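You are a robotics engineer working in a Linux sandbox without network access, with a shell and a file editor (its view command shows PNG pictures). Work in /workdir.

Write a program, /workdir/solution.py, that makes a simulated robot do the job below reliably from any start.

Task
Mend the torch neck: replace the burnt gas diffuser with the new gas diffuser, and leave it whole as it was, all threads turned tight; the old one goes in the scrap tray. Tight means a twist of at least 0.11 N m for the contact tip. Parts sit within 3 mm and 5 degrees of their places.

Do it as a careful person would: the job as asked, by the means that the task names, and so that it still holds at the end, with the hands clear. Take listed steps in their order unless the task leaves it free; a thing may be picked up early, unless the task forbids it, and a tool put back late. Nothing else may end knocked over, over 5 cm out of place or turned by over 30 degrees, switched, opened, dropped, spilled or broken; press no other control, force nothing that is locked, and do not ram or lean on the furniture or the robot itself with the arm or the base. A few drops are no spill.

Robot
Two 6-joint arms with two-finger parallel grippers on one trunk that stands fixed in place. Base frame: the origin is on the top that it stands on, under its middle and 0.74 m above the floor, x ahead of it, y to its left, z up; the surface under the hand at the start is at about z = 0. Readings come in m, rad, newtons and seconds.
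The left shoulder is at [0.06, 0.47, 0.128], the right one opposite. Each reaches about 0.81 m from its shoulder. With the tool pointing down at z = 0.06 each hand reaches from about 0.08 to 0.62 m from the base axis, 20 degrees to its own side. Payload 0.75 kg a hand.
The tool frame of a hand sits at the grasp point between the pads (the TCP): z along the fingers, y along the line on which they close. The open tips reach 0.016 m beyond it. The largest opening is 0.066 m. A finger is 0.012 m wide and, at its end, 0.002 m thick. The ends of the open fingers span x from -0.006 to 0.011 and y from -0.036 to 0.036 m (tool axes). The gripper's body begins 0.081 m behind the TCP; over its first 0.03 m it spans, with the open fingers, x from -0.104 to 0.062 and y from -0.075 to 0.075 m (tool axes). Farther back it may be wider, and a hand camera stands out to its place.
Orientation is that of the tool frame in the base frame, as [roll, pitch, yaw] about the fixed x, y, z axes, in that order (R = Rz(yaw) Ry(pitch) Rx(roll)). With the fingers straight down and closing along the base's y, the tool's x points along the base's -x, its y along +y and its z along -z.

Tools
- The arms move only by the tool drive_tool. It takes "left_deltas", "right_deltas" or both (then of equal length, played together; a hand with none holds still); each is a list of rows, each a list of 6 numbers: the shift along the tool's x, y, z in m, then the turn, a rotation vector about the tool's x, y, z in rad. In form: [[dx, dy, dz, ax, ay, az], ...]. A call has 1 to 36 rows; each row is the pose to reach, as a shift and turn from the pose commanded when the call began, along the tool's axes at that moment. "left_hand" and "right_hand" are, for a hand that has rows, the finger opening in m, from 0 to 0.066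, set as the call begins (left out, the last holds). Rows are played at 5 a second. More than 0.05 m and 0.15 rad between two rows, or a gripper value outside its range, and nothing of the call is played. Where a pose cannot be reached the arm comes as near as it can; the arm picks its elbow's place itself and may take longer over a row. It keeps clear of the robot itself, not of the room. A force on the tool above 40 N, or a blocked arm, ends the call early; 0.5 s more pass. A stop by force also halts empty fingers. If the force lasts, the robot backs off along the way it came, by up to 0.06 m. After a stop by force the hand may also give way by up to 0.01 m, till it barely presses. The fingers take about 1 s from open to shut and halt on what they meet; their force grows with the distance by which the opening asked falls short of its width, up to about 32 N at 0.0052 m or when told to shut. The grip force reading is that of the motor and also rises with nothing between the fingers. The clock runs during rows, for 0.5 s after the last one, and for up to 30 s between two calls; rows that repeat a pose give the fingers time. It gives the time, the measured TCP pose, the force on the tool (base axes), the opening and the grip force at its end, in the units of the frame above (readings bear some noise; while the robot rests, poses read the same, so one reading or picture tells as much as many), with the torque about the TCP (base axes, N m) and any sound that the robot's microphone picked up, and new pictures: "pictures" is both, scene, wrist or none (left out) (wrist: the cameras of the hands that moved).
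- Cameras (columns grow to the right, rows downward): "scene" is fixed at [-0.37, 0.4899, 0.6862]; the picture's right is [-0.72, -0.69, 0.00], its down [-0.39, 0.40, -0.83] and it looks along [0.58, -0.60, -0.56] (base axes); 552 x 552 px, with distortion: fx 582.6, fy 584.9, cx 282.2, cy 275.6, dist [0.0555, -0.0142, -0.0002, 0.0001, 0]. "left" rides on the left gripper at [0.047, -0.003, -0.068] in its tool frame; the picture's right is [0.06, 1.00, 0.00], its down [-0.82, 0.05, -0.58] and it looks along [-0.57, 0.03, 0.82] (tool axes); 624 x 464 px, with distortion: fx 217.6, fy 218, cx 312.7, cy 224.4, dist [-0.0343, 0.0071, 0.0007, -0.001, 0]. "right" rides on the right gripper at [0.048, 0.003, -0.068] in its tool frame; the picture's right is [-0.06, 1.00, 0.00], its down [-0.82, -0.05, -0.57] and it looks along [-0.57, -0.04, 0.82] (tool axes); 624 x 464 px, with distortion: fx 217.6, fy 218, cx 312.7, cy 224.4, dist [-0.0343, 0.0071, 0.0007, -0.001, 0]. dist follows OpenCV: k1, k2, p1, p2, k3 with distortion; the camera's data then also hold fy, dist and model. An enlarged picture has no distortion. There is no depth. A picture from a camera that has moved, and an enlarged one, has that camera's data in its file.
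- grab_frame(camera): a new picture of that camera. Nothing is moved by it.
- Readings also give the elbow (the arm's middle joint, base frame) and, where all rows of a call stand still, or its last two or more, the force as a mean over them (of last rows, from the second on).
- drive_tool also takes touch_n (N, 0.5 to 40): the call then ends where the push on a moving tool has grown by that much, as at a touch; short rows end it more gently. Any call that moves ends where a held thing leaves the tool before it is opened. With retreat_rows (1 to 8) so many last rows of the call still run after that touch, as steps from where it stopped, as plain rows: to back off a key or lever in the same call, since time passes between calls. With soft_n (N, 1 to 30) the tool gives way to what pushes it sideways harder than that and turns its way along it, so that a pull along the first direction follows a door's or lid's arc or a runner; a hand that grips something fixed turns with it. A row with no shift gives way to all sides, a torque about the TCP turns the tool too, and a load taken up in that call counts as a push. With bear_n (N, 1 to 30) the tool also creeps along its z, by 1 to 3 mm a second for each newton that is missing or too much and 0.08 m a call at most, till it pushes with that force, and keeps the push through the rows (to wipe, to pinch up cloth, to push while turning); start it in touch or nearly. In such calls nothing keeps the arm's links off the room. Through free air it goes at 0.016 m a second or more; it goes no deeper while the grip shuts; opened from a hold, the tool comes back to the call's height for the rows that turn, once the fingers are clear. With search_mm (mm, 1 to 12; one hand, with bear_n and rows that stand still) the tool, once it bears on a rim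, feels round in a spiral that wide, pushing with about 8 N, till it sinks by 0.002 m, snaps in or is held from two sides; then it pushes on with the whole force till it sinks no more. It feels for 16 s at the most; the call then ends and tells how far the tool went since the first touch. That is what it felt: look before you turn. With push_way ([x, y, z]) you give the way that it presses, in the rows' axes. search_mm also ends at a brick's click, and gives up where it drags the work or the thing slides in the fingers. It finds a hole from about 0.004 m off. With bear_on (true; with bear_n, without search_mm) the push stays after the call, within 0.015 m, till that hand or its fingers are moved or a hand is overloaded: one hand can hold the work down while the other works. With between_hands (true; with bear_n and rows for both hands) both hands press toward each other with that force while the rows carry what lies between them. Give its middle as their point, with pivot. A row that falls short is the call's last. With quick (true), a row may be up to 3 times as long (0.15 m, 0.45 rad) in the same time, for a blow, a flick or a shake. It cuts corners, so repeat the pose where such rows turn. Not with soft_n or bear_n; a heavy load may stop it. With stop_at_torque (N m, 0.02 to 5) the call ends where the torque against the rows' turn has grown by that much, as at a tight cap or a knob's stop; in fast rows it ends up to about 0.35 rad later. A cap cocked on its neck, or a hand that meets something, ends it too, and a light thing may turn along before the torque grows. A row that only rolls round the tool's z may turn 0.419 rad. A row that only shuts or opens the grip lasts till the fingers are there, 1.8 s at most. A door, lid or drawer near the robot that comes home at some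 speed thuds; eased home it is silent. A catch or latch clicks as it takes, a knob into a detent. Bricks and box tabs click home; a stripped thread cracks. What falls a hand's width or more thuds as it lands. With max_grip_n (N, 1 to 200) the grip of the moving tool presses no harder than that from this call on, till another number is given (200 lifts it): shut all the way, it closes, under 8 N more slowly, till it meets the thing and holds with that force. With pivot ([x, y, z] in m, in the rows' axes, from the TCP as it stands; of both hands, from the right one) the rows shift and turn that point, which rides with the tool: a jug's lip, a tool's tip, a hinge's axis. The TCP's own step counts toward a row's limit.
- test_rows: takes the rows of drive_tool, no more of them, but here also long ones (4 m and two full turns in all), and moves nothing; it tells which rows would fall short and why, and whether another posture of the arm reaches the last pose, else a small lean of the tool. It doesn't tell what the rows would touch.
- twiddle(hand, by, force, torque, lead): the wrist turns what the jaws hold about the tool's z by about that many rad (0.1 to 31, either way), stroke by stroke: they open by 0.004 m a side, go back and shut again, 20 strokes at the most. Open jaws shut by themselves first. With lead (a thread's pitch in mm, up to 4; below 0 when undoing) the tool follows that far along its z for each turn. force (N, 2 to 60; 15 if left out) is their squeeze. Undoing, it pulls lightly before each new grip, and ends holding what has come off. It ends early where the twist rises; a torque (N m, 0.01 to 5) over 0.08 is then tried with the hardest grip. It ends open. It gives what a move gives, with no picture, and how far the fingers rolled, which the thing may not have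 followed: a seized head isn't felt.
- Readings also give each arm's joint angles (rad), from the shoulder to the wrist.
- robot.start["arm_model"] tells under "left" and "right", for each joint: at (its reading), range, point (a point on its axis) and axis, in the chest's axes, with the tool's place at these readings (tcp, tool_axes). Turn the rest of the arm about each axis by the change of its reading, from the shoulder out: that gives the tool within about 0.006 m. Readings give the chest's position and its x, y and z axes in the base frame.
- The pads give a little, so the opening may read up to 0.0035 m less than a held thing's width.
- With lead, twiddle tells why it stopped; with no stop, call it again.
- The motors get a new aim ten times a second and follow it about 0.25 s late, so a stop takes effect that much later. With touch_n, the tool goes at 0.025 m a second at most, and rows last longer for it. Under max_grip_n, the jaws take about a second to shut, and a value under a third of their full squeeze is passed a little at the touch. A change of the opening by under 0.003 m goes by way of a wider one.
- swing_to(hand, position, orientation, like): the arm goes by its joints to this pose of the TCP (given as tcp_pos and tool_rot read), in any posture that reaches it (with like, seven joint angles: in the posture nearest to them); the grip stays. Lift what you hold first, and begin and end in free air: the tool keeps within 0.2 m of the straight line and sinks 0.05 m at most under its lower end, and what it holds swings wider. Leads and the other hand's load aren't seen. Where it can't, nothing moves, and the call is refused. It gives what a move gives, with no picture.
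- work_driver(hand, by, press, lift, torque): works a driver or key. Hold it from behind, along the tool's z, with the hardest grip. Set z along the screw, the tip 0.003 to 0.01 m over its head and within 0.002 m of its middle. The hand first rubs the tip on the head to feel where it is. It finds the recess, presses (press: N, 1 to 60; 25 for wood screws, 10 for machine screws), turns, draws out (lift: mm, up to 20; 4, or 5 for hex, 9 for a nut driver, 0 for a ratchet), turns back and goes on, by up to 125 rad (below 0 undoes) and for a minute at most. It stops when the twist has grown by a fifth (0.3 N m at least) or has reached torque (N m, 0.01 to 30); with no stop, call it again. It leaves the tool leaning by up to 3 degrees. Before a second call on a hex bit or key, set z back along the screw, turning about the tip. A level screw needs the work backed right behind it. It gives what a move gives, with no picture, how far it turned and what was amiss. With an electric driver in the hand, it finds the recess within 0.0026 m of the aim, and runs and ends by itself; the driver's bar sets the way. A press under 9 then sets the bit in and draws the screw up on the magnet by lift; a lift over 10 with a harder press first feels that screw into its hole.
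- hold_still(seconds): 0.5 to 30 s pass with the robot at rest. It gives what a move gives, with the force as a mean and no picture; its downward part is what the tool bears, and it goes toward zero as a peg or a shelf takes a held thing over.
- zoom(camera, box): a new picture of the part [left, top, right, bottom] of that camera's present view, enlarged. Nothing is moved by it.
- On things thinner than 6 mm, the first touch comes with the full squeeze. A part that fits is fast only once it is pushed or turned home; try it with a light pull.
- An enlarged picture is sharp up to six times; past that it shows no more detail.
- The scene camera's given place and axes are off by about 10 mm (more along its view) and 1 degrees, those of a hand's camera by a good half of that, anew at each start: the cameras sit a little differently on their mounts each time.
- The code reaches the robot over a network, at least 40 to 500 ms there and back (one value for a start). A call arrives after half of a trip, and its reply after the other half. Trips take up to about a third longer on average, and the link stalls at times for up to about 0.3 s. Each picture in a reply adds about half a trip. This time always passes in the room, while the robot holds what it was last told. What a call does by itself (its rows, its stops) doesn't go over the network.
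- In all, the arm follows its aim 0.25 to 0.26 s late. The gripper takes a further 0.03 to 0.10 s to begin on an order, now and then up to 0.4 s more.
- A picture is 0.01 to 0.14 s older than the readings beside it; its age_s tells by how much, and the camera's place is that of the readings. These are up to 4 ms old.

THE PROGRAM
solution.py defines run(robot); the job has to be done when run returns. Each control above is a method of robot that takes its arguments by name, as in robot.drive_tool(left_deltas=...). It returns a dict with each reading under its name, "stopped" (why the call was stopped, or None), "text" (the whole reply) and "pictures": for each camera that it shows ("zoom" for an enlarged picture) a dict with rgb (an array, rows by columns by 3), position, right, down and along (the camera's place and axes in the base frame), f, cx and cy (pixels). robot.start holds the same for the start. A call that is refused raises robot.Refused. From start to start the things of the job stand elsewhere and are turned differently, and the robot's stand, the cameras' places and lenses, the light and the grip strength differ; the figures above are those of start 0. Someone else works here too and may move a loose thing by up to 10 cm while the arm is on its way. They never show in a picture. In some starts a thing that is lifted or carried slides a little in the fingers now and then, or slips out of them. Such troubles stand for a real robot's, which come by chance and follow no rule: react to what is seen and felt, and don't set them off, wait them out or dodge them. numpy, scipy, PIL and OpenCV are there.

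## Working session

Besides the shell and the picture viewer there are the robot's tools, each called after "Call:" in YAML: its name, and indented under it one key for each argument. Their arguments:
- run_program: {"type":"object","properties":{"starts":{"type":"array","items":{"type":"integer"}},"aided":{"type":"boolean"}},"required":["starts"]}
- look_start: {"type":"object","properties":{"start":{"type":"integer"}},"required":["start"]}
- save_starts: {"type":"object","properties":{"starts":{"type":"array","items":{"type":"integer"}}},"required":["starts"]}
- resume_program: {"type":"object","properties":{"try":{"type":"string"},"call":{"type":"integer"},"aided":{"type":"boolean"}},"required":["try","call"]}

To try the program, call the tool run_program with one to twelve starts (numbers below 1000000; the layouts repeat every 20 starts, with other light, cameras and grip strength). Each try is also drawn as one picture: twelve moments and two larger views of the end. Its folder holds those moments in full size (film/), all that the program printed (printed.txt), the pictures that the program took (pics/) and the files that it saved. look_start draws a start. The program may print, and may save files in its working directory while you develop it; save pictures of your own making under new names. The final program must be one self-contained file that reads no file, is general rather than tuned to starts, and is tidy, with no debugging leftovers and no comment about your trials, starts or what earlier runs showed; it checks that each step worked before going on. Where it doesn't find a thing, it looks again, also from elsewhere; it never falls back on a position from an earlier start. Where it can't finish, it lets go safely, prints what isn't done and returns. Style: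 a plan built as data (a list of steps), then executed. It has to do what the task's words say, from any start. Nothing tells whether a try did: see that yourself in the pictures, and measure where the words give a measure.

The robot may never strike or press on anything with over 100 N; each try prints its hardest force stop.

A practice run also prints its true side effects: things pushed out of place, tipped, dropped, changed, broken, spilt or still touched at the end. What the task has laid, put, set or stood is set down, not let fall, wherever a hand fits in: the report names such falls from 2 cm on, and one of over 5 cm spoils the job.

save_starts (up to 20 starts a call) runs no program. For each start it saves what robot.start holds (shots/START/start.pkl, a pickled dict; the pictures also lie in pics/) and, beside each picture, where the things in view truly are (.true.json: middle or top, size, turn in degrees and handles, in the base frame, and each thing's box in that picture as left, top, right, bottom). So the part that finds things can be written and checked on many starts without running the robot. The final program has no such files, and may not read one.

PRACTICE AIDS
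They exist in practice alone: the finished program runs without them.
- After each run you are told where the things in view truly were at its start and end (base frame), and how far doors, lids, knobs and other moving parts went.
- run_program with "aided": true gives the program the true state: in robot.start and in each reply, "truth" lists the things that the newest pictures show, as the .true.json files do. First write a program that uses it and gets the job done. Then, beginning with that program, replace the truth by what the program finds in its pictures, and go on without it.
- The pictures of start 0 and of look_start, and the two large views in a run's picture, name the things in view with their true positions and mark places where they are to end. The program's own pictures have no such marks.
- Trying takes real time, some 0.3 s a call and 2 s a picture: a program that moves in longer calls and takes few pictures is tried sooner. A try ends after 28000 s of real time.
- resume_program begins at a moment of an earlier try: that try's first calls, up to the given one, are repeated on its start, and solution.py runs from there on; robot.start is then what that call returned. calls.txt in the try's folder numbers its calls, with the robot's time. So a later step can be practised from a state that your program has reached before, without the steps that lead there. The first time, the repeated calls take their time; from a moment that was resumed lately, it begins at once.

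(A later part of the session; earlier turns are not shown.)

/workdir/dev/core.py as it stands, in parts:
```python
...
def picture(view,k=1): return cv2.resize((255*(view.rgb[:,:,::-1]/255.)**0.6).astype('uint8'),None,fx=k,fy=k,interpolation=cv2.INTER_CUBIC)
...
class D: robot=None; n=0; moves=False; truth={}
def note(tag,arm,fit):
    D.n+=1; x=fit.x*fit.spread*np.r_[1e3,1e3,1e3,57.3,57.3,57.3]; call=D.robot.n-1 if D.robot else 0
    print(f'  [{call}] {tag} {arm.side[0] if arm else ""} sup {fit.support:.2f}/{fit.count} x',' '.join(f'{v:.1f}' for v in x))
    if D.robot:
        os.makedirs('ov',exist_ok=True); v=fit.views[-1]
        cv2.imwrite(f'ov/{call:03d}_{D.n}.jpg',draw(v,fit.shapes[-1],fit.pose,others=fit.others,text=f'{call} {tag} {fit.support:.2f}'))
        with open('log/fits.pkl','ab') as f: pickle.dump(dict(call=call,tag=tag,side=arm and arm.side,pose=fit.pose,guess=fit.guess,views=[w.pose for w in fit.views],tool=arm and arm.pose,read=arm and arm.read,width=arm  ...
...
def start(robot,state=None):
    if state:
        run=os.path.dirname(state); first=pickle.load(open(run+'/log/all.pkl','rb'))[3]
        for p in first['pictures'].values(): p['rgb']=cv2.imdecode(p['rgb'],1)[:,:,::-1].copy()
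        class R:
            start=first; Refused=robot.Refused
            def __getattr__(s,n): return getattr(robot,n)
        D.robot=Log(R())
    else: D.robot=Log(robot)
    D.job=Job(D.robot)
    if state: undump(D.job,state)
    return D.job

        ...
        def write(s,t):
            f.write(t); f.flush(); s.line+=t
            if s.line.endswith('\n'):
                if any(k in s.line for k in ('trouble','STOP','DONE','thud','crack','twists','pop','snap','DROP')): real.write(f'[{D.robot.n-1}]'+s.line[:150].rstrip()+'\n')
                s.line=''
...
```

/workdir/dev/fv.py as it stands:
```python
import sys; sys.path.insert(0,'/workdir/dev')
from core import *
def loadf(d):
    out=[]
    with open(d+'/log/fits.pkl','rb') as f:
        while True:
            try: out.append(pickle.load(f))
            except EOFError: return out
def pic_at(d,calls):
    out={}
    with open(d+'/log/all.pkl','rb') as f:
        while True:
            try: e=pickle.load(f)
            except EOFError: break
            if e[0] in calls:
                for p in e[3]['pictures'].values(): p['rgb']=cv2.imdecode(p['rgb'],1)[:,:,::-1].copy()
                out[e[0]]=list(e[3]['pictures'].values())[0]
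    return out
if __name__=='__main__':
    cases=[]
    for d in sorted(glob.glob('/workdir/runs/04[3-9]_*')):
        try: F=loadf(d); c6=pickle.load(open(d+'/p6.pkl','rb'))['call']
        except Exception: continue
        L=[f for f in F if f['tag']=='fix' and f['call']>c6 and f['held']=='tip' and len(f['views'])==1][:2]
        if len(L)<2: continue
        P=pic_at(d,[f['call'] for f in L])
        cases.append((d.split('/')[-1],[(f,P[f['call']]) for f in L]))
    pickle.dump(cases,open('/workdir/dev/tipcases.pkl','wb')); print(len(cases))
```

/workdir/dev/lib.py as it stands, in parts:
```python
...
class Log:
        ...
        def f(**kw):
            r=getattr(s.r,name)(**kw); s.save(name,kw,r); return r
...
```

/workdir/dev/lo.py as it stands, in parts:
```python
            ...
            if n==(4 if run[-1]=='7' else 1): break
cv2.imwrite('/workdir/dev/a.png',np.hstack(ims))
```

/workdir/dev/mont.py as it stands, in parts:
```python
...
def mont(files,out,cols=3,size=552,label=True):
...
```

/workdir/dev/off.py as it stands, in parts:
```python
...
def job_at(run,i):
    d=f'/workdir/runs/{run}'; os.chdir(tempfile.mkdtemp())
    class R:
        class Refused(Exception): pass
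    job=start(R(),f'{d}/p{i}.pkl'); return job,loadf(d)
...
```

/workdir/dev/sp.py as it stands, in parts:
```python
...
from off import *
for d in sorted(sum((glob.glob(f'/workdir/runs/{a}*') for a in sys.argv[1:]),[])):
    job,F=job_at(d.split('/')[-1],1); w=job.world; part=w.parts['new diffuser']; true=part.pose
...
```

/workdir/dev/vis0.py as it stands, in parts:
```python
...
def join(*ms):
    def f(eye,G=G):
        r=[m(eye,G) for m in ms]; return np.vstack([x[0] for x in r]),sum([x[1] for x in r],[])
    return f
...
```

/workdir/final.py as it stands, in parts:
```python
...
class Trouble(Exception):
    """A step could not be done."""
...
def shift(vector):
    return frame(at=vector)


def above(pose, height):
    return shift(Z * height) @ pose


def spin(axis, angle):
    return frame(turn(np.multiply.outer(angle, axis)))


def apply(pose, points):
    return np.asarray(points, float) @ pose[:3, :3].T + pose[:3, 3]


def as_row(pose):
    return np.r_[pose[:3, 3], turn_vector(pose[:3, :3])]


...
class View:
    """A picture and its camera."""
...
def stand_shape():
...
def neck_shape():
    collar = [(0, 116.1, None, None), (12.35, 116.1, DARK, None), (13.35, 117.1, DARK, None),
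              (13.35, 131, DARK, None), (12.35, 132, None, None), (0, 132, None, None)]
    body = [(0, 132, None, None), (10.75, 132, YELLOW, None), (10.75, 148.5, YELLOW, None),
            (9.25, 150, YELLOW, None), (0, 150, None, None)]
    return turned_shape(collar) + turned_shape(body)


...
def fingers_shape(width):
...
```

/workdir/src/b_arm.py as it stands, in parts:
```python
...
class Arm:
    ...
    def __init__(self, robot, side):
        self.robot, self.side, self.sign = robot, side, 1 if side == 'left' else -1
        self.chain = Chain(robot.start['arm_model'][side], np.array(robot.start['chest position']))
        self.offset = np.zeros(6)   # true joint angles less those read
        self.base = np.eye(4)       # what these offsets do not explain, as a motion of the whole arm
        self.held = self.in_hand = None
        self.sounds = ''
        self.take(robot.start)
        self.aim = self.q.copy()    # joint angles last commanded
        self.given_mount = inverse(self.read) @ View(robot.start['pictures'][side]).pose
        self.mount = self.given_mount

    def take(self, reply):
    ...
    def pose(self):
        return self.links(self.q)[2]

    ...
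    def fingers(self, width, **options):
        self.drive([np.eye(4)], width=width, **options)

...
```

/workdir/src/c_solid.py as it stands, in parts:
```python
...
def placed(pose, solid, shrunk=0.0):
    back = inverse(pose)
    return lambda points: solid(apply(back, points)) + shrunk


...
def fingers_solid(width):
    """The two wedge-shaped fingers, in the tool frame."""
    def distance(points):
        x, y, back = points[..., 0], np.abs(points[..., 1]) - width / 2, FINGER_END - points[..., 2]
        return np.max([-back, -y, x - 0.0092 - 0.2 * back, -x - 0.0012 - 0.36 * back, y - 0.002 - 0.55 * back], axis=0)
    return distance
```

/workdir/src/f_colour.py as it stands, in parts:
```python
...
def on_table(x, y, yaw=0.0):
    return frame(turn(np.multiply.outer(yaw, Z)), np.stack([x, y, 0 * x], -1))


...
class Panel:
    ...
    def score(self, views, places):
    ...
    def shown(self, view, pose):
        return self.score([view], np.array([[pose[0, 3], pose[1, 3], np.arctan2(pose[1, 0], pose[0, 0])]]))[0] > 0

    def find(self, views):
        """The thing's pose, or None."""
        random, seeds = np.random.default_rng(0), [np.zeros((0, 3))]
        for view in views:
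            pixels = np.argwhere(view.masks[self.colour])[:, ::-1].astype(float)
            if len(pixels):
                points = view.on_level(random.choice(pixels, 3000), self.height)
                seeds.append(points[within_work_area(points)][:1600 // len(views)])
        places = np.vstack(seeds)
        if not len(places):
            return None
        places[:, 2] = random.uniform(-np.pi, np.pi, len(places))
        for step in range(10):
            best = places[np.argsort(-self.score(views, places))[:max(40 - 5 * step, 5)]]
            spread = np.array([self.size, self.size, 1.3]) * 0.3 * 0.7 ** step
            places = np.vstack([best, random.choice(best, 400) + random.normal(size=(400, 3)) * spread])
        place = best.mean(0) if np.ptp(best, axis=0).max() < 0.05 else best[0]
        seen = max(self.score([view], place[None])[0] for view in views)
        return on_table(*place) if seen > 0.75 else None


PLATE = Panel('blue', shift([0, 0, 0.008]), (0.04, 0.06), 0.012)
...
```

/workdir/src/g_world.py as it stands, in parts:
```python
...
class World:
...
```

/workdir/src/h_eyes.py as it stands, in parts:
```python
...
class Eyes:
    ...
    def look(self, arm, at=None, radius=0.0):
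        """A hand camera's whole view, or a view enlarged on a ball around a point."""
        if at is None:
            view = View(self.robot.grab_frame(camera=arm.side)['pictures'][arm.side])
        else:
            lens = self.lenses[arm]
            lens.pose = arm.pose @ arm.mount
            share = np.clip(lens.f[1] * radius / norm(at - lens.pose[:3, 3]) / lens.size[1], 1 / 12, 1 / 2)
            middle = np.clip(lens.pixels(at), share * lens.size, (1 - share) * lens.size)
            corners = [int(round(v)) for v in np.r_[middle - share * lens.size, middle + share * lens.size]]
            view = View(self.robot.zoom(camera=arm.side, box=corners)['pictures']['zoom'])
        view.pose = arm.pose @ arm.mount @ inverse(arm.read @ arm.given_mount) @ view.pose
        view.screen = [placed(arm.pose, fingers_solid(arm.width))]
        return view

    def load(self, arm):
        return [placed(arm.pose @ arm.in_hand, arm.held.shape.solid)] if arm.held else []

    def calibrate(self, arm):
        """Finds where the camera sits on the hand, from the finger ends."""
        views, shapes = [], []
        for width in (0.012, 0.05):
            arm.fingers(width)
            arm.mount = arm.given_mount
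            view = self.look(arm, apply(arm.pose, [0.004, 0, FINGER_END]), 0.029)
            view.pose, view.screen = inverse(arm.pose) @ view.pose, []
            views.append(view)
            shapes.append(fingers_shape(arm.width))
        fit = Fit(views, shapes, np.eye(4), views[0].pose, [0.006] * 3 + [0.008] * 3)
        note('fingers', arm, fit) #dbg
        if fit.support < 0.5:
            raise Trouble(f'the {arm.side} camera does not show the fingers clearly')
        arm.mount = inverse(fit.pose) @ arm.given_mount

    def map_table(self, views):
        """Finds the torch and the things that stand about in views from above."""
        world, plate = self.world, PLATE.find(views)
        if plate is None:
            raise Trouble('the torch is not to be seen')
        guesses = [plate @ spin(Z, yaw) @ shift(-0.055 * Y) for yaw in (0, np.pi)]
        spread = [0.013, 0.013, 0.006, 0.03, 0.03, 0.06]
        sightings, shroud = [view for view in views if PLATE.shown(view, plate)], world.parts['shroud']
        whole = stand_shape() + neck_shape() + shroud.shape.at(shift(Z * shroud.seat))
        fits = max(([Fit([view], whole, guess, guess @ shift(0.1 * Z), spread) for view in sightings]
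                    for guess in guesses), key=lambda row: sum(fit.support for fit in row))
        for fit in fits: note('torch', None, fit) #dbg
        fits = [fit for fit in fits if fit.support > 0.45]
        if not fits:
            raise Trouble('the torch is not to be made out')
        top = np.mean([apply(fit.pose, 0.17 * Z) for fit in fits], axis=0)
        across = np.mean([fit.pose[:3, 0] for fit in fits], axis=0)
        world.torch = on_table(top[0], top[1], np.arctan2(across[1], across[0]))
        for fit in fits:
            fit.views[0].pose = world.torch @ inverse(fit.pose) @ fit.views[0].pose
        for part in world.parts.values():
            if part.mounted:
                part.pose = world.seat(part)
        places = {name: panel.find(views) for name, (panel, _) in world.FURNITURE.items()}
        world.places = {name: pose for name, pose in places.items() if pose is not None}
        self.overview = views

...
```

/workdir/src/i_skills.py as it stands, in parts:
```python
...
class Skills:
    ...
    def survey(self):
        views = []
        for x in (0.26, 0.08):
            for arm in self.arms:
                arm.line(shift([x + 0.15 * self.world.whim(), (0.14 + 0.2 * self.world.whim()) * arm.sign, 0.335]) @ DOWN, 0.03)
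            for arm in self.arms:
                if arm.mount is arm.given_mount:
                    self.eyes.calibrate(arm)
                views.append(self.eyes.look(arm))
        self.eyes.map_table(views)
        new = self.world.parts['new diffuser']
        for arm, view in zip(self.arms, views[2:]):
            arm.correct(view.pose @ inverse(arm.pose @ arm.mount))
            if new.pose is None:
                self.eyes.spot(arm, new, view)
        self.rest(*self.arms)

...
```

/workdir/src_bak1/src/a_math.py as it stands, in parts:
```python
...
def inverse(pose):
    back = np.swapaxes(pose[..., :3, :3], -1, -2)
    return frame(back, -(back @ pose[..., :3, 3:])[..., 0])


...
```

Call:
run_program:
  starts: [8,9,10,11,12,13,14,15,16,17]

```text
start 8: the program ran to its end; ended at 2156 s after 735 calls; force stops 0; side effects: none; picture: runs/057_start8/film.png
truly, at the start (base frame, m): gas diffuser middle [0.12, -0.065, 0.012], turned -33.0 degrees; gas shroud middle [0.14, -0.01, 0.171], turned -90.0 degrees; scrap tray top [0.08, 0.194, 0.004], turned -86.0 degrees; leaflet middle [0.379, 0.101, 0.133], turned -90.0 degrees; clipboard middle [0.42, -0.45, 0.009], turned -86.0 degrees; scrap tray middle [0.08, 0.194, 0.015], turned -86.0 degrees
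truly, at the end (base frame, m): gas diffuser middle [0.217, 0.155, 0.012], turned 26.0 degrees; contact tip middle [0.3, -0.389, 0.025], turned -4.0 degrees; gas shroud middle [0.173, -0.177, 0.039], turned -151.0 degrees; burnt gas diffuser middle [0.082, 0.197, 0.016], turned 169.0 degrees; scrap tray top [0.08, 0.194, 0.004], turned -86.0 degrees; clipboard middle [0.42, -0.45, 0.009], turned -86.0 degrees; tip block middle [0.085, -0.172, 0.01], turned -53.0 degrees; scrap tray middle [0.08, 0.194, 0.015], turned -86.0 degrees; leaflet middle [0.379, 0.101, 0.133], turned -90.0 degrees
CASE ('tip', 2, 0.9, 6)
[33]   heard pop
[166]DROP tip [ 0.292 -0.396  0.133]
[167]   heard thud
[170]  trouble: the tip has slipped out of the fingers
[291]  trouble: the tip is not to be found
[377]  trouble: the tip is not to be found
[463]  trouble: the tip is not to be found
[467]   STOP right out of reach
[554]  trouble: the tip is not to be found
[558]   STOP right out of reach
[646]  trouble: the tip is not to be found
[732]  trouble: the tip is not to be found
[735]NOT DONE put the new diffuser on

start 9: the program ran to its end; ended at 753 s after 407 calls; force stops 0; side effects: none; picture: runs/057_start9/film.png
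truly, at the start (base frame, m): gas diffuser middle [0.199, -0.113, 0.012], turned 75.0 degrees; contact tip middle [0.34, -0.06, 0.187], turned -90.0 degrees; gas shroud middle [0.34, -0.06, 0.171], turned -90.0 degrees; scrap tray top [0.294, 0.186, 0.004], turned -73.0 degrees; tip block middle [0.177, -0.24, 0.01], turned -97.0 degrees; leaflet middle [0.552, 0.006, 0.133], turned -73.0 degrees; scrap tray middle [0.294, 0.186, 0.015], turned -73.0 degrees
truly, at the end (base frame, m): gas diffuser middle [0.34, -0.06, 0.162], turned 89.0 degrees; contact tip middle [0.34, -0.06, 0.187], turned -109.0 degrees; gas shroud middle [0.063, -0.177, 0.039], turned -151.0 degrees; burnt gas diffuser middle [0.291, 0.186, 0.016], turned -23.0 degrees; scrap tray top [0.294, 0.186, 0.004], turned -73.0 degrees; leaflet middle [0.552, 0.006, 0.133], turned -73.0 degrees; scrap tray middle [0.294, 0.186, 0.015], turned -73.0 degrees; tip block middle [0.177, -0.24, 0.01], turned -97.0 degrees
CASE ('tip', 3, 0.6, 6)
[33]   heard pop
[210]DROP tip [ 0.374 -0.235  0.194]
[211]   heard thud
[214]  trouble: the tip has slipped out of the fingers
[402]   twists 0.18 5 32.8
[407]DONE 408 cpu 32

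start 10: the program ran to its end; ended at 948 s after 415 calls; force stops 0; side effects: none; picture: runs/057_start10/film.png
truly, at the start (base frame, m): gas diffuser middle [0.151, -0.056, 0.012], turned 128.0 degrees; contact tip middle [0.24, -0.06, 0.187], turned -90.0 degrees; gas shroud middle [0.24, -0.06, 0.171], turned -90.0 degrees; scrap tray top [0.233, 0.162, 0.004], turned -70.0 degrees; leaflet middle [0.519, -0.108, 0.133], turned -86.0 degrees; tip block middle [0.071, -0.303, 0.01], turned -116.0 degrees
truly, at the end (base frame, m): gas diffuser middle [0.241, -0.059, 0.162], turned -173.0 degrees; contact tip middle [0.325, -0.253, 0.021], turned 52.0 degrees; gas shroud middle [0.153, -0.184, 0.039], turned -58.0 degrees; burnt gas diffuser middle [0.23, 0.161, 0.016], turned 171.0 degrees; scrap tray top [0.233, 0.162, 0.004], turned -70.0 degrees; tip block middle [0.071, -0.303, 0.01], turned -116.0 degrees; scrap tray middle [0.233, 0.162, 0.015], turned -70.0 degrees; clipboard middle [0.52, -0.5, 0.009], turned -86.0 degrees; leaflet middle [0.519, -0.108, 0.133], turned -86.0 degrees
CASE ('tip', 2, 0.5, 6)
[37]   heard pop
[128]DROP tip [ 0.323 -0.255  0.185]
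[129]   heard thud
[132]  trouble: the tip has slipped out of the fingers
[233]  trouble: the tip is not where it was
[258]  trouble: the tip is not where it was
[300]  trouble: the tip is not where it was
[339]  trouble: the tip is not where it was
[376]  trouble: the tip is not where it was
[414]  trouble: the tip is not where it was
[415]NOT DONE screw the contact tip in tight

start 11: the program ran to its end; ended at 863 s after 461 calls; force stops 0; side effects: none; picture: runs/057_start11/film.png
truly, at the start (base frame, m): gas diffuser middle [0.234, -0.116, 0.012], turned 88.0 degrees; contact tip middle [0.24, -0.06, 0.187], turned -90.0 degrees; gas shroud middle [0.24, -0.06, 0.171], turned -90.0 degrees; scrap tray top [0.154, 0.193, 0.004], turned -86.0 degrees; leaflet middle [0.455, 0.042, 0.133], turned -73.0 degrees; tip block middle [0.181, -0.297, 0.01], turned -72.0 degrees
truly, at the end (base frame, m): contact tip middle [0.24, -0.06, 0.187], turned 130.0 degrees; gas shroud middle [0.24, -0.06, 0.171], turned -136.0 degrees; burnt gas diffuser middle [0.158, 0.198, 0.016], turned -84.0 degrees; scrap tray top [0.154, 0.193, 0.004], turned -86.0 degrees; tip block middle [0.181, -0.297, 0.01], turned -72.0 degrees; scrap tray middle [0.154, 0.193, 0.015], turned -86.0 degrees; clipboard middle [0.52, -0.5, 0.009], turned -86.0 degrees; leaflet middle [0.455, 0.042, 0.133], turned -73.0 degrees
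CASE ('burnt diffuser', 1, 1, 9)
[35]   heard pop
[125]DROP burnt diffuser [ 0.236 -0.053  0.196]
[126]   heard thud
[129]  trouble: the burnt diffuser has slipped out of the fingers
[332]   twists 0.22 8 32.9
[384]   heard snap
[461]DONE 462 cpu 40

start 12: the program ran to its end; ended at 756 s after 395 calls; force stops 0; side effects: none; picture: runs/057_start12/film.png
truly, at the start (base frame, m): gas diffuser middle [0.308, 0.083, 0.012], turned -104.0 degrees; contact tip middle [0.24, -0.06, 0.187], turned -90.0 degrees; gas shroud middle [0.24, -0.06, 0.171], turned -90.0 degrees; scrap tray top [0.112, 0.162, 0.004], turned -112.0 degrees; scrap tray middle [0.112, 0.162, 0.015], turned -112.0 degrees; clipboard middle [0.52, -0.5, 0.009], turned -86.0 degrees; leaflet middle [0.562, 0.042, 0.133], turned -86.0 degrees
truly, at the end (base frame, m): gas diffuser middle [0.24, -0.06, 0.162], turned -121.0 degrees; contact tip middle [0.24, -0.06, 0.187], turned 130.0 degrees; gas shroud middle [0.24, -0.06, 0.171], turned 137.0 degrees; burnt gas diffuser middle [0.107, 0.158, 0.016], turned -37.0 degrees; scrap tray top [0.112, 0.161, 0.004], turned -112.0 degrees; clipboard middle [0.52, -0.5, 0.009], turned -86.0 degrees; scrap tray middle [0.112, 0.161, 0.015], turned -112.0 degrees; tip block middle [0.095, -0.18, 0.01], turned -82.0 degrees
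CASE ('shroud', 4, 1, 9)
[35]   heard pop
[312]   twists 0.21 6 33.2
[329]DROP shroud [0.333 0.207 0.093]
[333]  trouble: the shroud has slipped out of the fingers
[384]   heard snap
[395]DONE 396 cpu 27

start 13: the program ran to its end; ended at 94 s after 54 calls; force stops 0; side effects: none; picture: runs/057_start13/film.png
truly, at the start (base frame, m): gas diffuser middle [0.125, -0.163, 0.012], turned 126.0 degrees; gas shroud middle [0.09, -0.01, 0.171], turned -90.0 degrees; scrap tray top [0.085, 0.235, 0.004], turned -77.0 degrees; clipboard middle [0.37, -0.45, 0.009], turned -86.0 degrees; leaflet middle [0.365, 0.009, 0.133], turned -83.0 degrees; scrap tray middle [0.085, 0.235, 0.015], turned -77.0 degrees
truly, at the end (base frame, m): gas diffuser middle [0.125, -0.163, 0.012], turned 126.0 degrees; contact tip middle [0.09, -0.01, 0.187], turned -90.0 degrees; gas shroud middle [0.09, -0.01, 0.171], turned -90.0 degrees; scrap tray top [0.085, 0.235, 0.004], turned -77.0 degrees; scrap tray middle [0.085, 0.235, 0.015], turned -77.0 degrees; leaflet middle [0.365, 0.009, 0.133], turned -83.0 degrees; tip block middle [-0.067, -0.142, 0.01], turned -56.0 degrees
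CASE ('burnt diffuser', 2, 0.6, 9)
[6]  trouble: the left camera does not show the fingers clearly
[22]  trouble: the torch is not to be seen
[30]  trouble: the torch is not to be seen
[38]  trouble: the torch is not to be seen
[46]  trouble: the torch is not to be seen
[54]  trouble: the torch is not to be seen
[54]NOT DONE look the table over

start 14: the program ran to its end; ended at 451 s after 221 calls; force stops 0; side effects: tn tip is still touched; picture: runs/057_start14/film.png
truly, at the start (base frame, m): gas diffuser middle [0.154, -0.02, 0.012], turned -147.0 degrees; contact tip middle [0.24, 0.04, 0.187], turned -90.0 degrees; gas shroud middle [0.24, 0.04, 0.171], turned -90.0 degrees; scrap tray top [0.187, 0.29, 0.004], turned -52.0 degrees; scrap tray middle [0.187, 0.29, 0.015], turned -52.0 degrees; leaflet middle [0.51, 0.142, 0.133], turned -79.0 degrees; clipboard middle [0.52, -0.4, 0.009], turned -86.0 degrees
truly, at the end (base frame, m): gas diffuser middle [0.241, 0.04, 0.162], turned -134.0 degrees; contact tip middle [0.278, 0.436, 0.13], turned 106.0 degrees; gas shroud middle [0.074, 0.191, 0.039], turned -62.0 degrees; burnt gas diffuser middle [0.374, -0.081, 0.012], turned -136.0 degrees; scrap tray top [0.187, 0.29, 0.004], turned -52.0 degrees; scrap tray middle [0.187, 0.29, 0.015], turned -52.0 degrees; tip block middle [0.065, -0.104, 0.01], turned -81.0 degrees; leaflet middle [0.51, 0.142, 0.133], turned -79.0 degrees
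CASE ('new diffuser', 2, 0.8, 5)
[32]   heard pop
[160]DROP new diffuser [0.172 0.006 0.218]
[161]   heard thud
[164]  trouble: the new diffuser has slipped out of the fingers
[221]DONE 222 cpu 17

start 15: the program ran to its end; ended at 611 s after 284 calls; force stops 0; side effects: tn diffuser is still touched; picture: runs/057_start15/film.png
truly, at the start (base frame, m): gas diffuser middle [0.187, -0.093, 0.012], turned -108.0 degrees; contact tip middle [0.24, -0.06, 0.187], turned -90.0 degrees; gas shroud middle [0.24, -0.06, 0.171], turned -90.0 degrees; scrap tray top [0.231, 0.16, 0.004], turned -120.0 degrees; clipboard middle [0.52, -0.5, 0.009], turned -86.0 degrees; tip block middle [0.09, -0.238, 0.01], turned -114.0 degrees; scrap tray middle [0.231, 0.16, 0.015], turned -120.0 degrees
truly, at the end (base frame, m): gas diffuser middle [0.268, -0.427, 0.126], turned -79.0 degrees; contact tip middle [0.24, -0.06, 0.192], turned 61.0 degrees; gas shroud middle [0.053, 0.184, 0.039], turned 116.0 degrees; burnt gas diffuser middle [0.233, 0.163, 0.016], turned -45.0 degrees; scrap tray top [0.232, 0.159, 0.004], turned -120.0 degrees; tip block middle [0.09, -0.238, 0.01], turned -114.0 degrees; scrap tray middle [0.232, 0.159, 0.015], turned -120.0 degrees; clipboard middle [0.52, -0.5, 0.009], turned -86.0 degrees; leaflet middle [0.447, 0.066, 0.133], turned -85.0 degrees
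CASE ('new diffuser', 2, 0.3, 5)
[33]   heard pop
[174]  trouble: the new diffuser is not where it was
[197]DROP new diffuser [ 0.196 -0.104  0.178]
[198]   heard thud
[201]  trouble: the new diffuser has slipped out of the fingers
[281]  trouble: no room to stand the new diffuser
[281]  trouble: no room to stand the new diffuser
[281]  trouble: no room to stand the new diffuser
[281]  trouble: no room to stand the new diffuser
[281]  trouble: no room to stand the new diffuser
[281]  trouble: no room to stand the new diffuser
[281]  trouble: no room to stand the new diffuser
[284]NOT DONE put the new diffuser on

start 16: the program ran to its end; ended at 896 s after 564 calls; force stops 0; side effects: none; picture: runs/057_start16/film.png
truly, at the start (base frame, m): gas diffuser middle [0.036, -0.102, 0.012], turned 131.0 degrees; contact tip middle [0.14, -0.06, 0.187], turned -90.0 degrees; gas shroud middle [0.14, -0.06, 0.171], turned -90.0 degrees; scrap tray top [0.074, 0.194, 0.004], turned -84.0 degrees; leaflet middle [0.423, -0.022, 0.133], turned -97.0 degrees; tip block middle [0.069, -0.33, 0.01], turned -87.0 degrees
truly, at the end (base frame, m): gas diffuser middle [0.141, -0.061, 0.162], turned 140.0 degrees; contact tip middle [0.14, -0.06, 0.187], turned 126.0 degrees; gas shroud middle [0.14, -0.06, 0.171], turned 165.0 degrees; burnt gas diffuser middle [0.077, 0.19, 0.016], turned -174.0 degrees; scrap tray top [0.072, 0.19, 0.004], turned -84.0 degrees; clipboard middle [0.42, -0.5, 0.009], turned -86.0 degrees; tip block middle [0.069, -0.33, 0.01], turned -87.0 degrees; scrap tray middle [0.072, 0.19, 0.015], turned -84.0 degrees; leaflet middle [0.423, -0.022, 0.133], turned -97.0 degrees
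CASE ('shroud', 5, 0.7, 9)
[39]   heard pop
[399]   twists 0.17 14 26.8
[465]   twists 0.2 12 27.3
[486]DROP shroud [0.23  0.029 0.213]
[487]   heard thud, thud
[490]  trouble: the shroud has slipped out of the fingers
[557]   heard snap
[564]DONE 565 cpu 32

start 17: the program ran to its end; ended at 1065 s after 504 calls; force stops 0; side effects: tn burnt is still touched; picture: runs/057_start17/film.png
truly, at the start (base frame, m): gas diffuser middle [0.163, -0.088, 0.012], turned -88.0 degrees; contact tip middle [0.24, 0.04, 0.187], turned -90.0 degrees; gas shroud middle [0.24, 0.04, 0.171], turned -90.0 degrees; scrap tray top [0.107, 0.151, 0.004], turned -123.0 degrees; leaflet middle [0.48, 0.093, 0.133], turned -106.0 degrees; scrap tray middle [0.107, 0.151, 0.015], turned -123.0 degrees; clipboard middle [0.52, -0.4, 0.009], turned -86.0 degrees; tip block middle [0.244, -0.206, 0.01], turned -98.0 degrees
truly, at the end (base frame, m): gas diffuser middle [0.24, 0.041, 0.162], turned -108.0 degrees; contact tip middle [0.24, 0.04, 0.187], turned 128.0 degrees; gas shroud middle [0.24, 0.04, 0.171], turned -105.0 degrees; burnt gas diffuser middle [0.268, 0.429, 0.136], turned 81.0 degrees; scrap tray top [0.107, 0.151, 0.004], turned -123.0 degrees; tip block middle [0.244, -0.206, 0.01], turned -98.0 degrees; clipboard middle [0.52, -0.4, 0.009], turned -86.0 degrees; scrap tray middle [0.107, 0.151, 0.015], turned -123.0 degrees; leaflet middle [0.48, 0.093, 0.133], turned -106.0 degrees
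CASE ('burnt diffuser', 2, 0.3, 9)
[34]   heard pop
[130]DROP burnt diffuser [0.2   0.082 0.21 ]
[131]   heard thud
[134]  trouble: the burnt diffuser has slipped out of the fingers
[358]   twists 0.13 14 19.8
[431]   twists 0.12 14 19.8
[480]   heard snap
[502]  trouble: no room to stand the burnt diffuser
[502]  trouble: no room to stand the burnt diffuser
[502]  trouble: no room to stand the burnt diffuser
[502]  trouble: no room to stand the burnt diffuser
[502]  trouble: no room to stand the burnt diffuser
[502]  trouble: no room to stand the burnt diffuser
[502]  trouble: no room to stand the burnt diffuser
[502]  trouble: no room to stand the burnt diffuser
[502]  trouble: no room to stand the burnt diffuser
[504]NOT DONE see the burnt diffuser into the scrap tray
```

```bash
cd /workdir/dev; cat ../runs/057_start13/dbg.txt | head -20; cat > s13.py <<'E'
from fv import *
L=load('/workdir/runs/057_start13'); ims=[]
for e in L[:23]:
    for c,p in e[3]['pictures'].items():
        if c!='scene' and e[0]>0:
            im=p['rgb'][:,:,::-1].copy(); cv2.putText(im,f'{e[0]} {c}',(4,18),0,0.6,(255,255,0),2); ims.append(im)
mont(ims[:8],'/workdir/dev/a.png',4,440)
E
python s13.py
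```

```text
== 0 look the table over (call 0, cpu 0)
  [6] fingers l sup 0.30/172 x 1.0 -1.5 -7.5 0.2 0.0 0.1
  trouble: the left camera does not show the fingers clearly
  [12] fingers l sup 0.89/183 x 1.8 -5.0 7.6 0.2 0.1 0.1
  [17] fingers r sup 0.62/176 x -3.6 2.0 -1.8 -0.1 0.2 -0.1
  trouble: the torch is not to be seen
  trouble: the torch is not to be seen
  trouble: the torch is not to be seen
  trouble: the torch is not to be seen
  trouble: the torch is not to be seen
NOT DONE look the table over
```

View /workdir/dev/a.png

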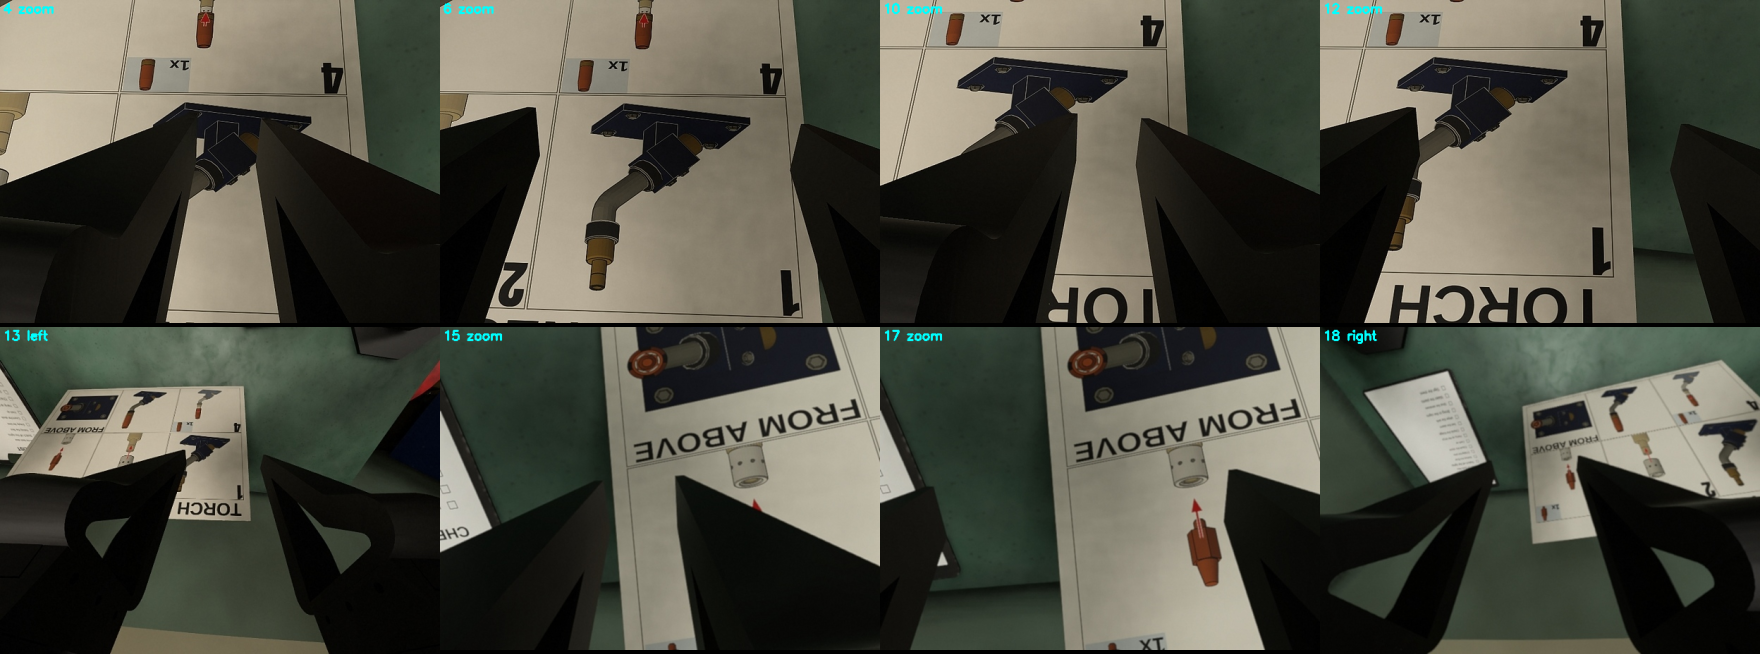

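```bash
cd /workdir/dev; cat > s13.py <<'E'
from fv import *
L=load('/workdir/runs/057_start13'); ims=[]; ms=[]; views=[]
for e in L[:31]:
    for c,p in e[3]['pictures'].items():
        if c in('left','right') and e[0]>19:
            v=View(p); views.append(v); im=picture(v); cv2.putText(im,f'{e[0]} {c}',(4,18),0,0.6,(255,255,0),2); 
            m=np.zeros_like(im); M=v.masks
            for k,col in (('table',(0,120,0)),('blue',(255,0,0)),('red',(0,0,255)),('white',(255,255,255)),('wood',(0,200,200))): m[M[k]]=col
            if e[0] in (21,22,29,30): ims.append(im); ms.append(m)
mont(ims+ms,'/workdir/dev/a.png',4,440)
E
python s13.py
```

```text
(no output)
```

View /workdir/dev/a.png

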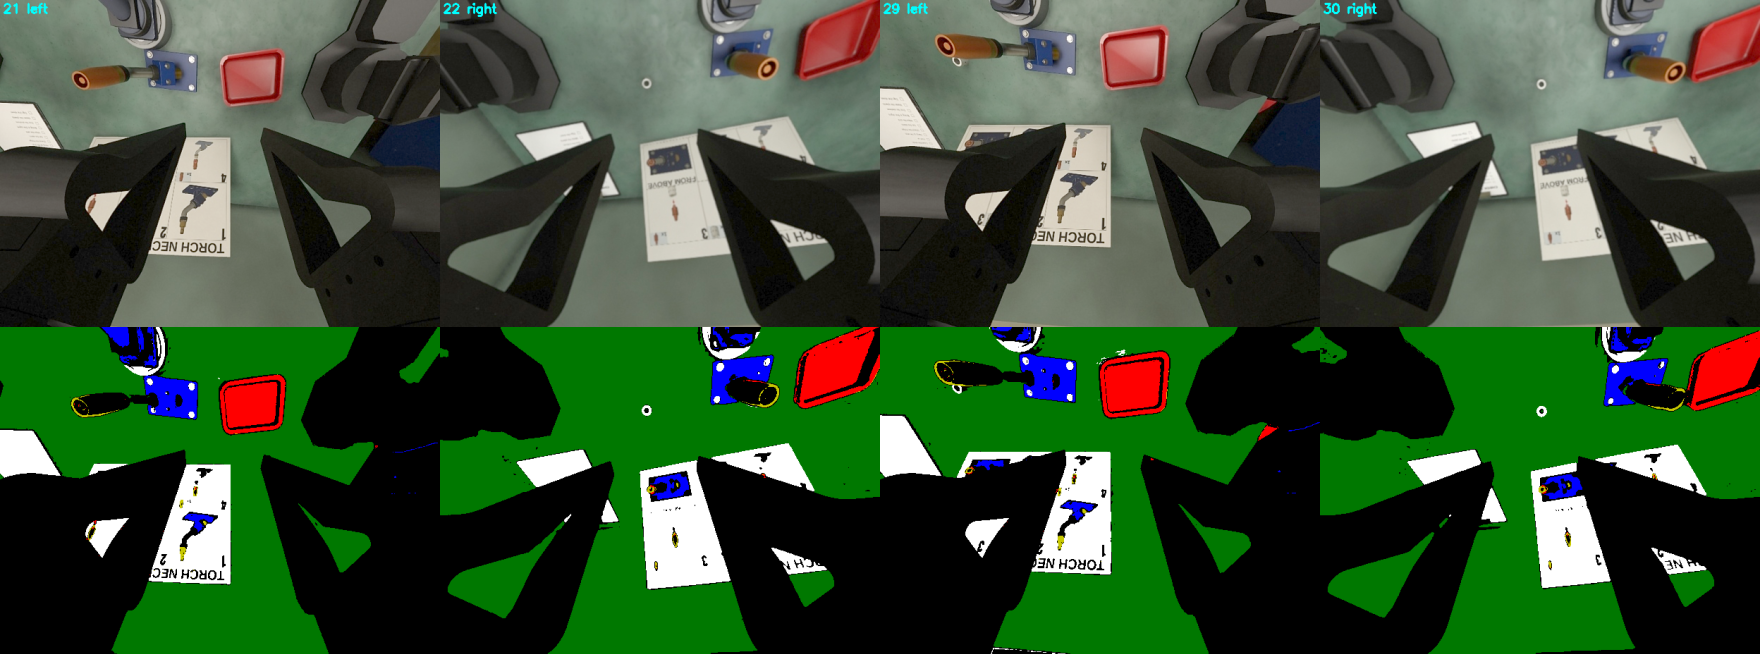

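```bash
cd /workdir/dev; cat > s13b.py <<'E'
from fv import *
L=load('/workdir/runs/057_start13'); V={}
for e in L:
    for c,p in e[3]['pictures'].items():
        if c in('left','right') and e[0]>0: V[e[0]]=View(p)
print(list(V))
ks=list(V)
for i in range(0,8,4):
    views=[V[k] for k in ks[i:i+4]]
    print('all',PLATE.find(views))
    for v in views:
        p=PLATE.find([v]); 
        if p is None: print('  none'); continue
        pl=np.array([[p[0,3],p[1,3],np.arctan2(p[1,0],p[0,0])]]); print('  ',pl,[round(float(PLATE.score([w],pl)[0]),2) for w in views])
E
python s13b.py
```

```text
[13, 18, 21, 22, 25, 26, 29, 30, 33, 34, 37, 38, 41, 42, 45, 46, 49, 50, 53, 54]
all None
  none
  none
   [[ 0.091  0.065 -0.042]] [0.0, 0.0, 1.39, 0.18]
   [[ 0.071  0.03  -3.132]] [0.0, 0.0, 0.14, 1.18]
all None
  none
  none
   [[0.089 0.068 3.095]] [0.0, 0.0, 1.42, 0.11]
   [[ 0.069  0.031 -0.004]] [0.0, 0.0, 0.13, 1.23]
```

```bash
cd /workdir; python - <<'E'
def sub(f,a,b):
    t=open(f).read(); assert t.count(a)==1,(f,a,t.count(a)); open(f,'w').write(t.replace(a,b))
t=open('src/h_eyes.py').read()
a=t.index('    def calibrate(self'); b=t.index('        top = np.mean([apply(fit.pose, 0.17')
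t=t[:a]+'''    def calibrate(self, arm):
        """Finds where the camera sits on the hand, from the finger ends; the clearest finding is kept."""
        views, shapes = [], []
        for width in (0.012, 0.05):
            arm.fingers(width)
            view = self.look(arm, apply(arm.pose, [0.004, 0, FINGER_END]), 0.029)
            view.pose, view.screen = arm.given_mount @ inverse(arm.pose @ arm.mount) @ view.pose, []
            views.append(view)
            shapes.append(fingers_shape(arm.width))
        fit = Fit(views, shapes, np.eye(4), views[0].pose, [0.006] * 3 + [0.008] * 3)
        note('fingers', arm, fit) #dbg
        if fit.support > arm.mount_support:
            arm.mount, arm.mount_support = inverse(fit.pose) @ arm.given_mount, fit.support

    def torch_fits(self, views):
        """The fits of the whole torch in those views from above that show it."""
        shroud = self.world.parts['shroud']
        whole = stand_shape() + neck_shape() + shroud.shape.at(shift(Z * shroud.seat))
        fit_in = lambda view, guess: Fit([view], whole, guess, above(guess, 0.1), [0.013, 0.013, 0.006, 0.03, 0.03, 0.06])
        plates = [(view, PLATE.find([view])) for view in views]
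        fits = [fit_in(view, plate @ spin(Z, yaw) @ shift(-0.055 * Y))
                for view, plate in plates if plate is not None for yaw in (0, np.pi)]
        best = max(fits, key=lambda fit: fit.support ** 2 * fit.count, default=None)
        if best is None or best.support < 0.5:
            raise Trouble('the torch is not to be seen')
        fits += [fit_in(view, best.guess) for view, plate in plates
                 if plate is None and PLATE.shown(view, best.guess @ shift(0.055 * Y))]
        for fit in fits: note('torch', None, fit) #dbg
        return [fit for fit in fits if fit.support > 0.45 and norm((fit.guess - best.guess)[:3, 3]) < 0.07]

    def map_table(self, views):
        """Finds the torch and the things that stand about in views from above."""
        world, fits = self.world, self.torch_fits(views)
'''+t[b:]
open('src/h_eyes.py','w').write(t)
sub('src/b_arm.py','        self.mount = self.given_mount\n','        self.mount, self.mount_support = self.given_mount, 0.5\n')
sub('src/i_skills.py','''                if arm.mount is arm.given_mount:
                    self.eyes.calibrate(arm)
                views.append(self.eyes.look(arm))
''','''                if arm.mount_support < 0.8:
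                    self.eyes.calibrate(arm)
                views.append(self.eyes.look(arm))
        if any(arm.mount is arm.given_mount for arm in self.arms):
            raise Trouble('a camera does not show its fingers clearly')
''')
sub('src/f_colour.py','''        seen = max(self.score([view], place[None])[0] for view in views)
        return on_table(*place) if seen > 0.75 else None
''','''        if max(self.score([view], place[None])[0] for view in views) > 0.75:
            return on_table(*place)
        return self.find(views[1:]) if len(views) > 1 else None     # the views may disagree
''')
E
cat > dev/mt.py <<'E'
from off import *
import core,builtins
from multiprocessing import Pool
core.note=lambda *a: None
def one(d):
    run=d.split('/')[-1]
    try: job,F=job_at(run,1 if os.path.exists(d+'/p1.pkl') else 0)
    except Exception as e: return None
    w=job.world; old,oldp=w.torch,w.places; c1=D.robot.n if old is not None else 23
    views=[]
    with open(d+'/log/all.pkl','rb') as f:
        while True:
            try: e=pickle.load(f)
            except EOFError: break
            if e[0]>c1: break
            if e[1]=='grab_frame':
                c,p=list(e[3]['pictures'].items())[0]; p['rgb']=cv2.imdecode(p['rgb'],1)[:,:,::-1].copy(); v=View(p); arm=job.arms[c=='right']
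                v.pose=v.pose@inverse(arm.given_mount)@arm.mount; views.append(v)
    views=views[-4:]
    try:
        fits=job.eyes.torch_fits(views); n=[(views.index(f.views[0]),round(f.support,2)) for f in fits]; job.eyes.map_table(views)
    except Trouble as t: return f'{run} {t}'
    s=f'{run[2:]} fits '+' '.join(f'{a}:{b}' for a,b in sorted(n))
    if old is not None: s+=f' d {norm((w.torch-old)[:3,3])*1e3:.0f} yaw {np.degrees(as_row(inverse(old)@w.torch)[5]):.1f} '+' '.join(k[:2]+(f'{norm((inverse(w.torch)@w.places[k]-inverse(old)@oldp[k])[:3,3])*1e3:.0f}' if k in oldp and k in w.places else '+' if k in w.places else '-' if k in oldp else '0') for k in World.FURNITURE)
    return s
ds=sorted(sum((glob.glob(f'/workdir/runs/{a}*') for a in sys.argv[1:]),[]))
with Pool(4) as P:
    for r in P.map(one,ds):
        if r: print(r)
E
cd dev; nproc; time python mt.py 052 053 056 057; python sup.py 04? 05? | grep "fingers\|torch  "
```

```text
2
2_start22 fits 0:0.79 1:0.77 3:0.59 d 2 yaw -1.2 tr19 le11 bl2
2_start24 fits 0:0.85 1:0.78 2:0.47 3:0.71 d 2 yaw -0.2 tr0 le8 bl2
2_start25 fits 2:0.75 3:0.81 d 0 yaw 0.3 tr10 le1 bl1
2_start28 fits 1:0.89 2:0.77 3:0.67 d 2 yaw 0.2 tr9 le4 bl1
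2_start29 fits 0:0.76 1:0.66 d 2 yaw 1.1 tr13 le5 bl8
2_start30 fits 0:0.82 1:0.87 3:0.74 d 4 yaw -0.9 tr11 le4 bl3
2_start31 fits 0:0.81 1:0.86 3:0.64 d 5 yaw 0.7 tr0 le0 bl1
2_start32 fits 0:0.82 1:0.81 3:0.56 d 6 yaw 0.5 tr21 le3 bl3
2_start33 fits 2:0.77 3:0.72 d 0 yaw 0.1 tr1 le5 bl0
2_start34 fits 0:0.8 1:0.77 d 5 yaw -0.3 tr29 le6 bl9
2_start35 fits 0:0.72 1:0.85 3:0.76 d 4 yaw -0.8 tr6 le0 bl8
2_start36 fits 0:0.59 1:0.62 2:0.75 3:0.55 d 0 yaw 0.1 tr1 le2 bl2
3_start37 fits 0:0.72 1:0.78 2:0.56 d 10 yaw -0.3 tr5 le2 bl0
3_start38 fits 0:0.9 1:0.9 2:0.78 3:0.64 d 0 yaw -0.0 tr0 le4 bl0
3_start39 fits 0:0.54 1:0.64 3:0.67 d 5 yaw -0.2 tr4 le2 bl2
3_start40 fits 0:0.78 1:0.87 2:0.65 3:0.46 d 1 yaw 0.0 tr2 le2 bl1
3_start41 fits 0:0.83 1:0.83 3:0.67 d 3 yaw -0.6 tr4 le1 bl4
3_start42 fits 0:0.7 1:0.8 d 4 yaw -2.5 tr12 le8 bl3
3_start43 fits 0:0.8 1:0.78 3:0.72 d 19 yaw -0.1 tr13 le2 bl44
3_start44 fits 0:0.83 1:0.78 2:0.5 3:0.47 d 2 yaw -0.1 tr6 le1 bl0
3_start45 fits 2:0.77 3:0.77 d 1 yaw 0.0 tr0 le2 bl3
3_start46 fits 0:0.72 1:0.83 2:0.6 3:0.51 d 0 yaw -0.0 tr1 le3 bl2
3_start47 fits 0:0.77 1:0.73 d 11 yaw -0.5 tr20 le14 bl3
3_start48 fits 1:0.92 2:0.76 3:0.52 d 1 yaw 0.1 tr5 le4 bl0
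6_start1 fits 0:0.81 1:0.85 3:0.78 d 1 yaw -0.1 tr9 le8 bl3
6_start2 fits 0:0.76 1:0.76 3:0.49 d 1 yaw -1.2 tr22 le7 bl4
6_start3 fits 0:0.78 1:0.77 3:0.71 d 18 yaw 0.1 tr18 le8 bl57
6_start37 fits 0:0.72 1:0.79 2:0.57 d 9 yaw 0.5 tr7 le5 bl9
6_start4 fits 0:0.8 1:0.78 2:0.6 3:0.63 d 0 yaw -0.0 tr0 le1 bl1
6_start5 fits 1:0.95 2:0.49 2:0.75 3:0.82 d 21 yaw -2.4 tr1 le0 bl2
6_start6 fits 0:0.81 1:0.54 2:0.65 d 8 yaw -0.9 tr16 le1 bl5
6_start7 fits 0:0.81 1:0.74 2:0.62 d 0 yaw 0.0 tr2 le2 bl1
7_start10 fits 0:0.78 1:0.81 3:0.69 d 4 yaw -0.1 tr3 le1 bl9
7_start11 fits 0:0.84 1:0.87 3:0.69 d 5 yaw 1.8 tr3 le6 bl11
7_start12 fits 0:0.74 1:0.84 3:0.58 d 5 yaw 0.6 tr26 le11 bl10
7_start13 fits 2:0.82 3:0.74
7_start14 fits 0:0.71 1:0.71 d 5 yaw -0.3 tr23 le13 bl10
7_start15 fits 0:0.77 1:0.85 3:0.73 d 4 yaw -0.5 tr14 le14 bl4
7_start16 fits 0:0.58 1:0.64 2:0.71 3:0.57 d 2 yaw -1.0 tr7 le6 bl2
7_start17 fits 0:0.77 1:0.8 2:0.6 d 8 yaw 0.6 tr4 le11 bl18
7_start8 fits 1:0.92 2:0.75 3:0.68 d 2 yaw 0.2 tr4 le3 bl1
7_start9 fits 0:0.78 1:0.69 3:0.63 d 4 yaw 3.2 tr16 le12 bl1
fingers                  n  149 med 0.81 low 0.30(057_start13:6) 0.56(044_start14:6) 0.58(053_start45:6) 0.60(053_start44:11)
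torch                    n  279 med 0.83 low 0.00(/042_start5:16) 0.00(/056_start5:16) 0.00(044_start13:16) 0.00(044_start13:16)
real	2m32.917s
user	4m56.352s
sys	0m5.310s
```

```bash
cd /workdir; python - <<'E'
def sub(f,a,b):
    t=open(f).read(); assert t.count(a)==1,(f,a,t.count(a)); open(f,'w').write(t.replace(a,b))
sub('src/h_eyes.py',"return [fit for fit in fits if fit.support > 0.45 and norm((fit.guess - best.guess)[:3, 3]) < 0.07]",
"return [fit for fit in fits if fit.support > 0.45 and norm(as_row(inverse(best.guess) @ fit.guess) * [1, 1, 1, 0, 0, 0.2]) < 0.08]")
sub('dev/mt.py',"views.append(v)","v.screen=[placed(v.pose@inverse(arm.mount),fingers_solid(0.05))]; views.append(v)")
sub('dev/mt.py',"Pool(4)","Pool(2)")
sub('dev/mt.py',"        if r: print(r)","        if r: print(r,end=' | ')")
E
cd dev; python mt.py 052 053 056_start5 057_start13 | sed 's/start//g; s/fits //g'
```

```text
2_22 0:0.79 1:0.77 3:0.79 d 2 yaw -1.1 tr18 le9 bl2 | 2_24 0:0.85 1:0.78 2:0.81 3:0.8 d 1 yaw -0.1 tr5 le1 bl1 | 2_25 2:0.75 3:0.81 d 0 yaw 0.3 tr10 le1 bl1 | 2_28 1:0.89 2:0.77 3:0.77 d 2 yaw 0.2 tr1 le3 bl1 | 2_29 0:0.76 1:0.85 2:0.82 d 8 yaw 1.1 tr1 le5 bl8 | 2_30 0:0.82 1:0.87 2:0.96 3:0.83 d 0 yaw -0.0 tr1 le4 bl1 | 2_31 0:0.81 1:0.86 2:0.94 3:0.84 d 1 yaw -0.3 tr4 le2 bl1 | 2_32 0:0.82 1:0.81 2:0.89 3:0.83 d 0 yaw -0.1 tr1 le5 bl0 | 2_33 2:0.77 3:0.72 d 0 yaw 0.1 tr1 le5 bl0 | 2_34 0:0.8 1:0.77 2:0.85 3:0.94 d 1 yaw 0.1 tr3 le0 bl1 | 2_35 0:0.72 1:0.85 2:0.84 3:0.8 d 1 yaw 0.1 tr11 le2 bl1 | 2_36 0:0.59 1:0.62 2:0.78 3:0.79 d 0 yaw 0.1 tr1 le1 bl2 | 3_37 0:0.72 1:0.78 2:0.8 3:0.9 d 1 yaw 0.2 tr1 le3 bl1 | 3_38 0:0.9 1:0.9 2:0.78 3:0.81 d 0 yaw -0.0 tr0 le2 bl1 | 3_39 0:0.83 1:0.81 3:0.7 d 5 yaw -0.1 tr4 le2 bl1 | 3_40 0:0.78 1:0.87 2:0.76 3:0.87 d 1 yaw 0.0 tr1 le2 bl0 |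 3_41 0:0.83 1:0.83 2:0.93 3:0.87 d 0 yaw -0.1 tr0 le2 bl0 | 3_42 0:0.7 1:0.81 3:0.94 d 1 yaw -2.2 tr15 le3 bl1 | 3_43 0:0.8 1:0.78 2:0.91 3:0.8 d 10 yaw 0.2 tr5 le1 bl41 | 3_44 0:0.83 1:0.78 2:0.81 3:0.86 d 0 yaw -0.0 tr6 le1 bl1 | 3_45 2:0.77 3:0.77 d 1 yaw 0.0 tr0 le2 bl3 | 3_46 0:0.72 1:0.83 2:0.78 3:0.89 d 0 yaw -0.0 tr1 le5 bl1 | 3_47 0:0.77 1:0.73 2:0.88 3:0.95 d 12 yaw 0.1 tr2 le4 bl2 | 3_48 1:0.92 2:0.76 3:0.84 d 1 yaw 0.1 tr1 le4 bl0 | 6_5 1:0.95 2:0.75 3:0.82 d 0 yaw 0.0 tr1 le1 bl1 | 7_13 2:0.82 3:0.74 | 
```

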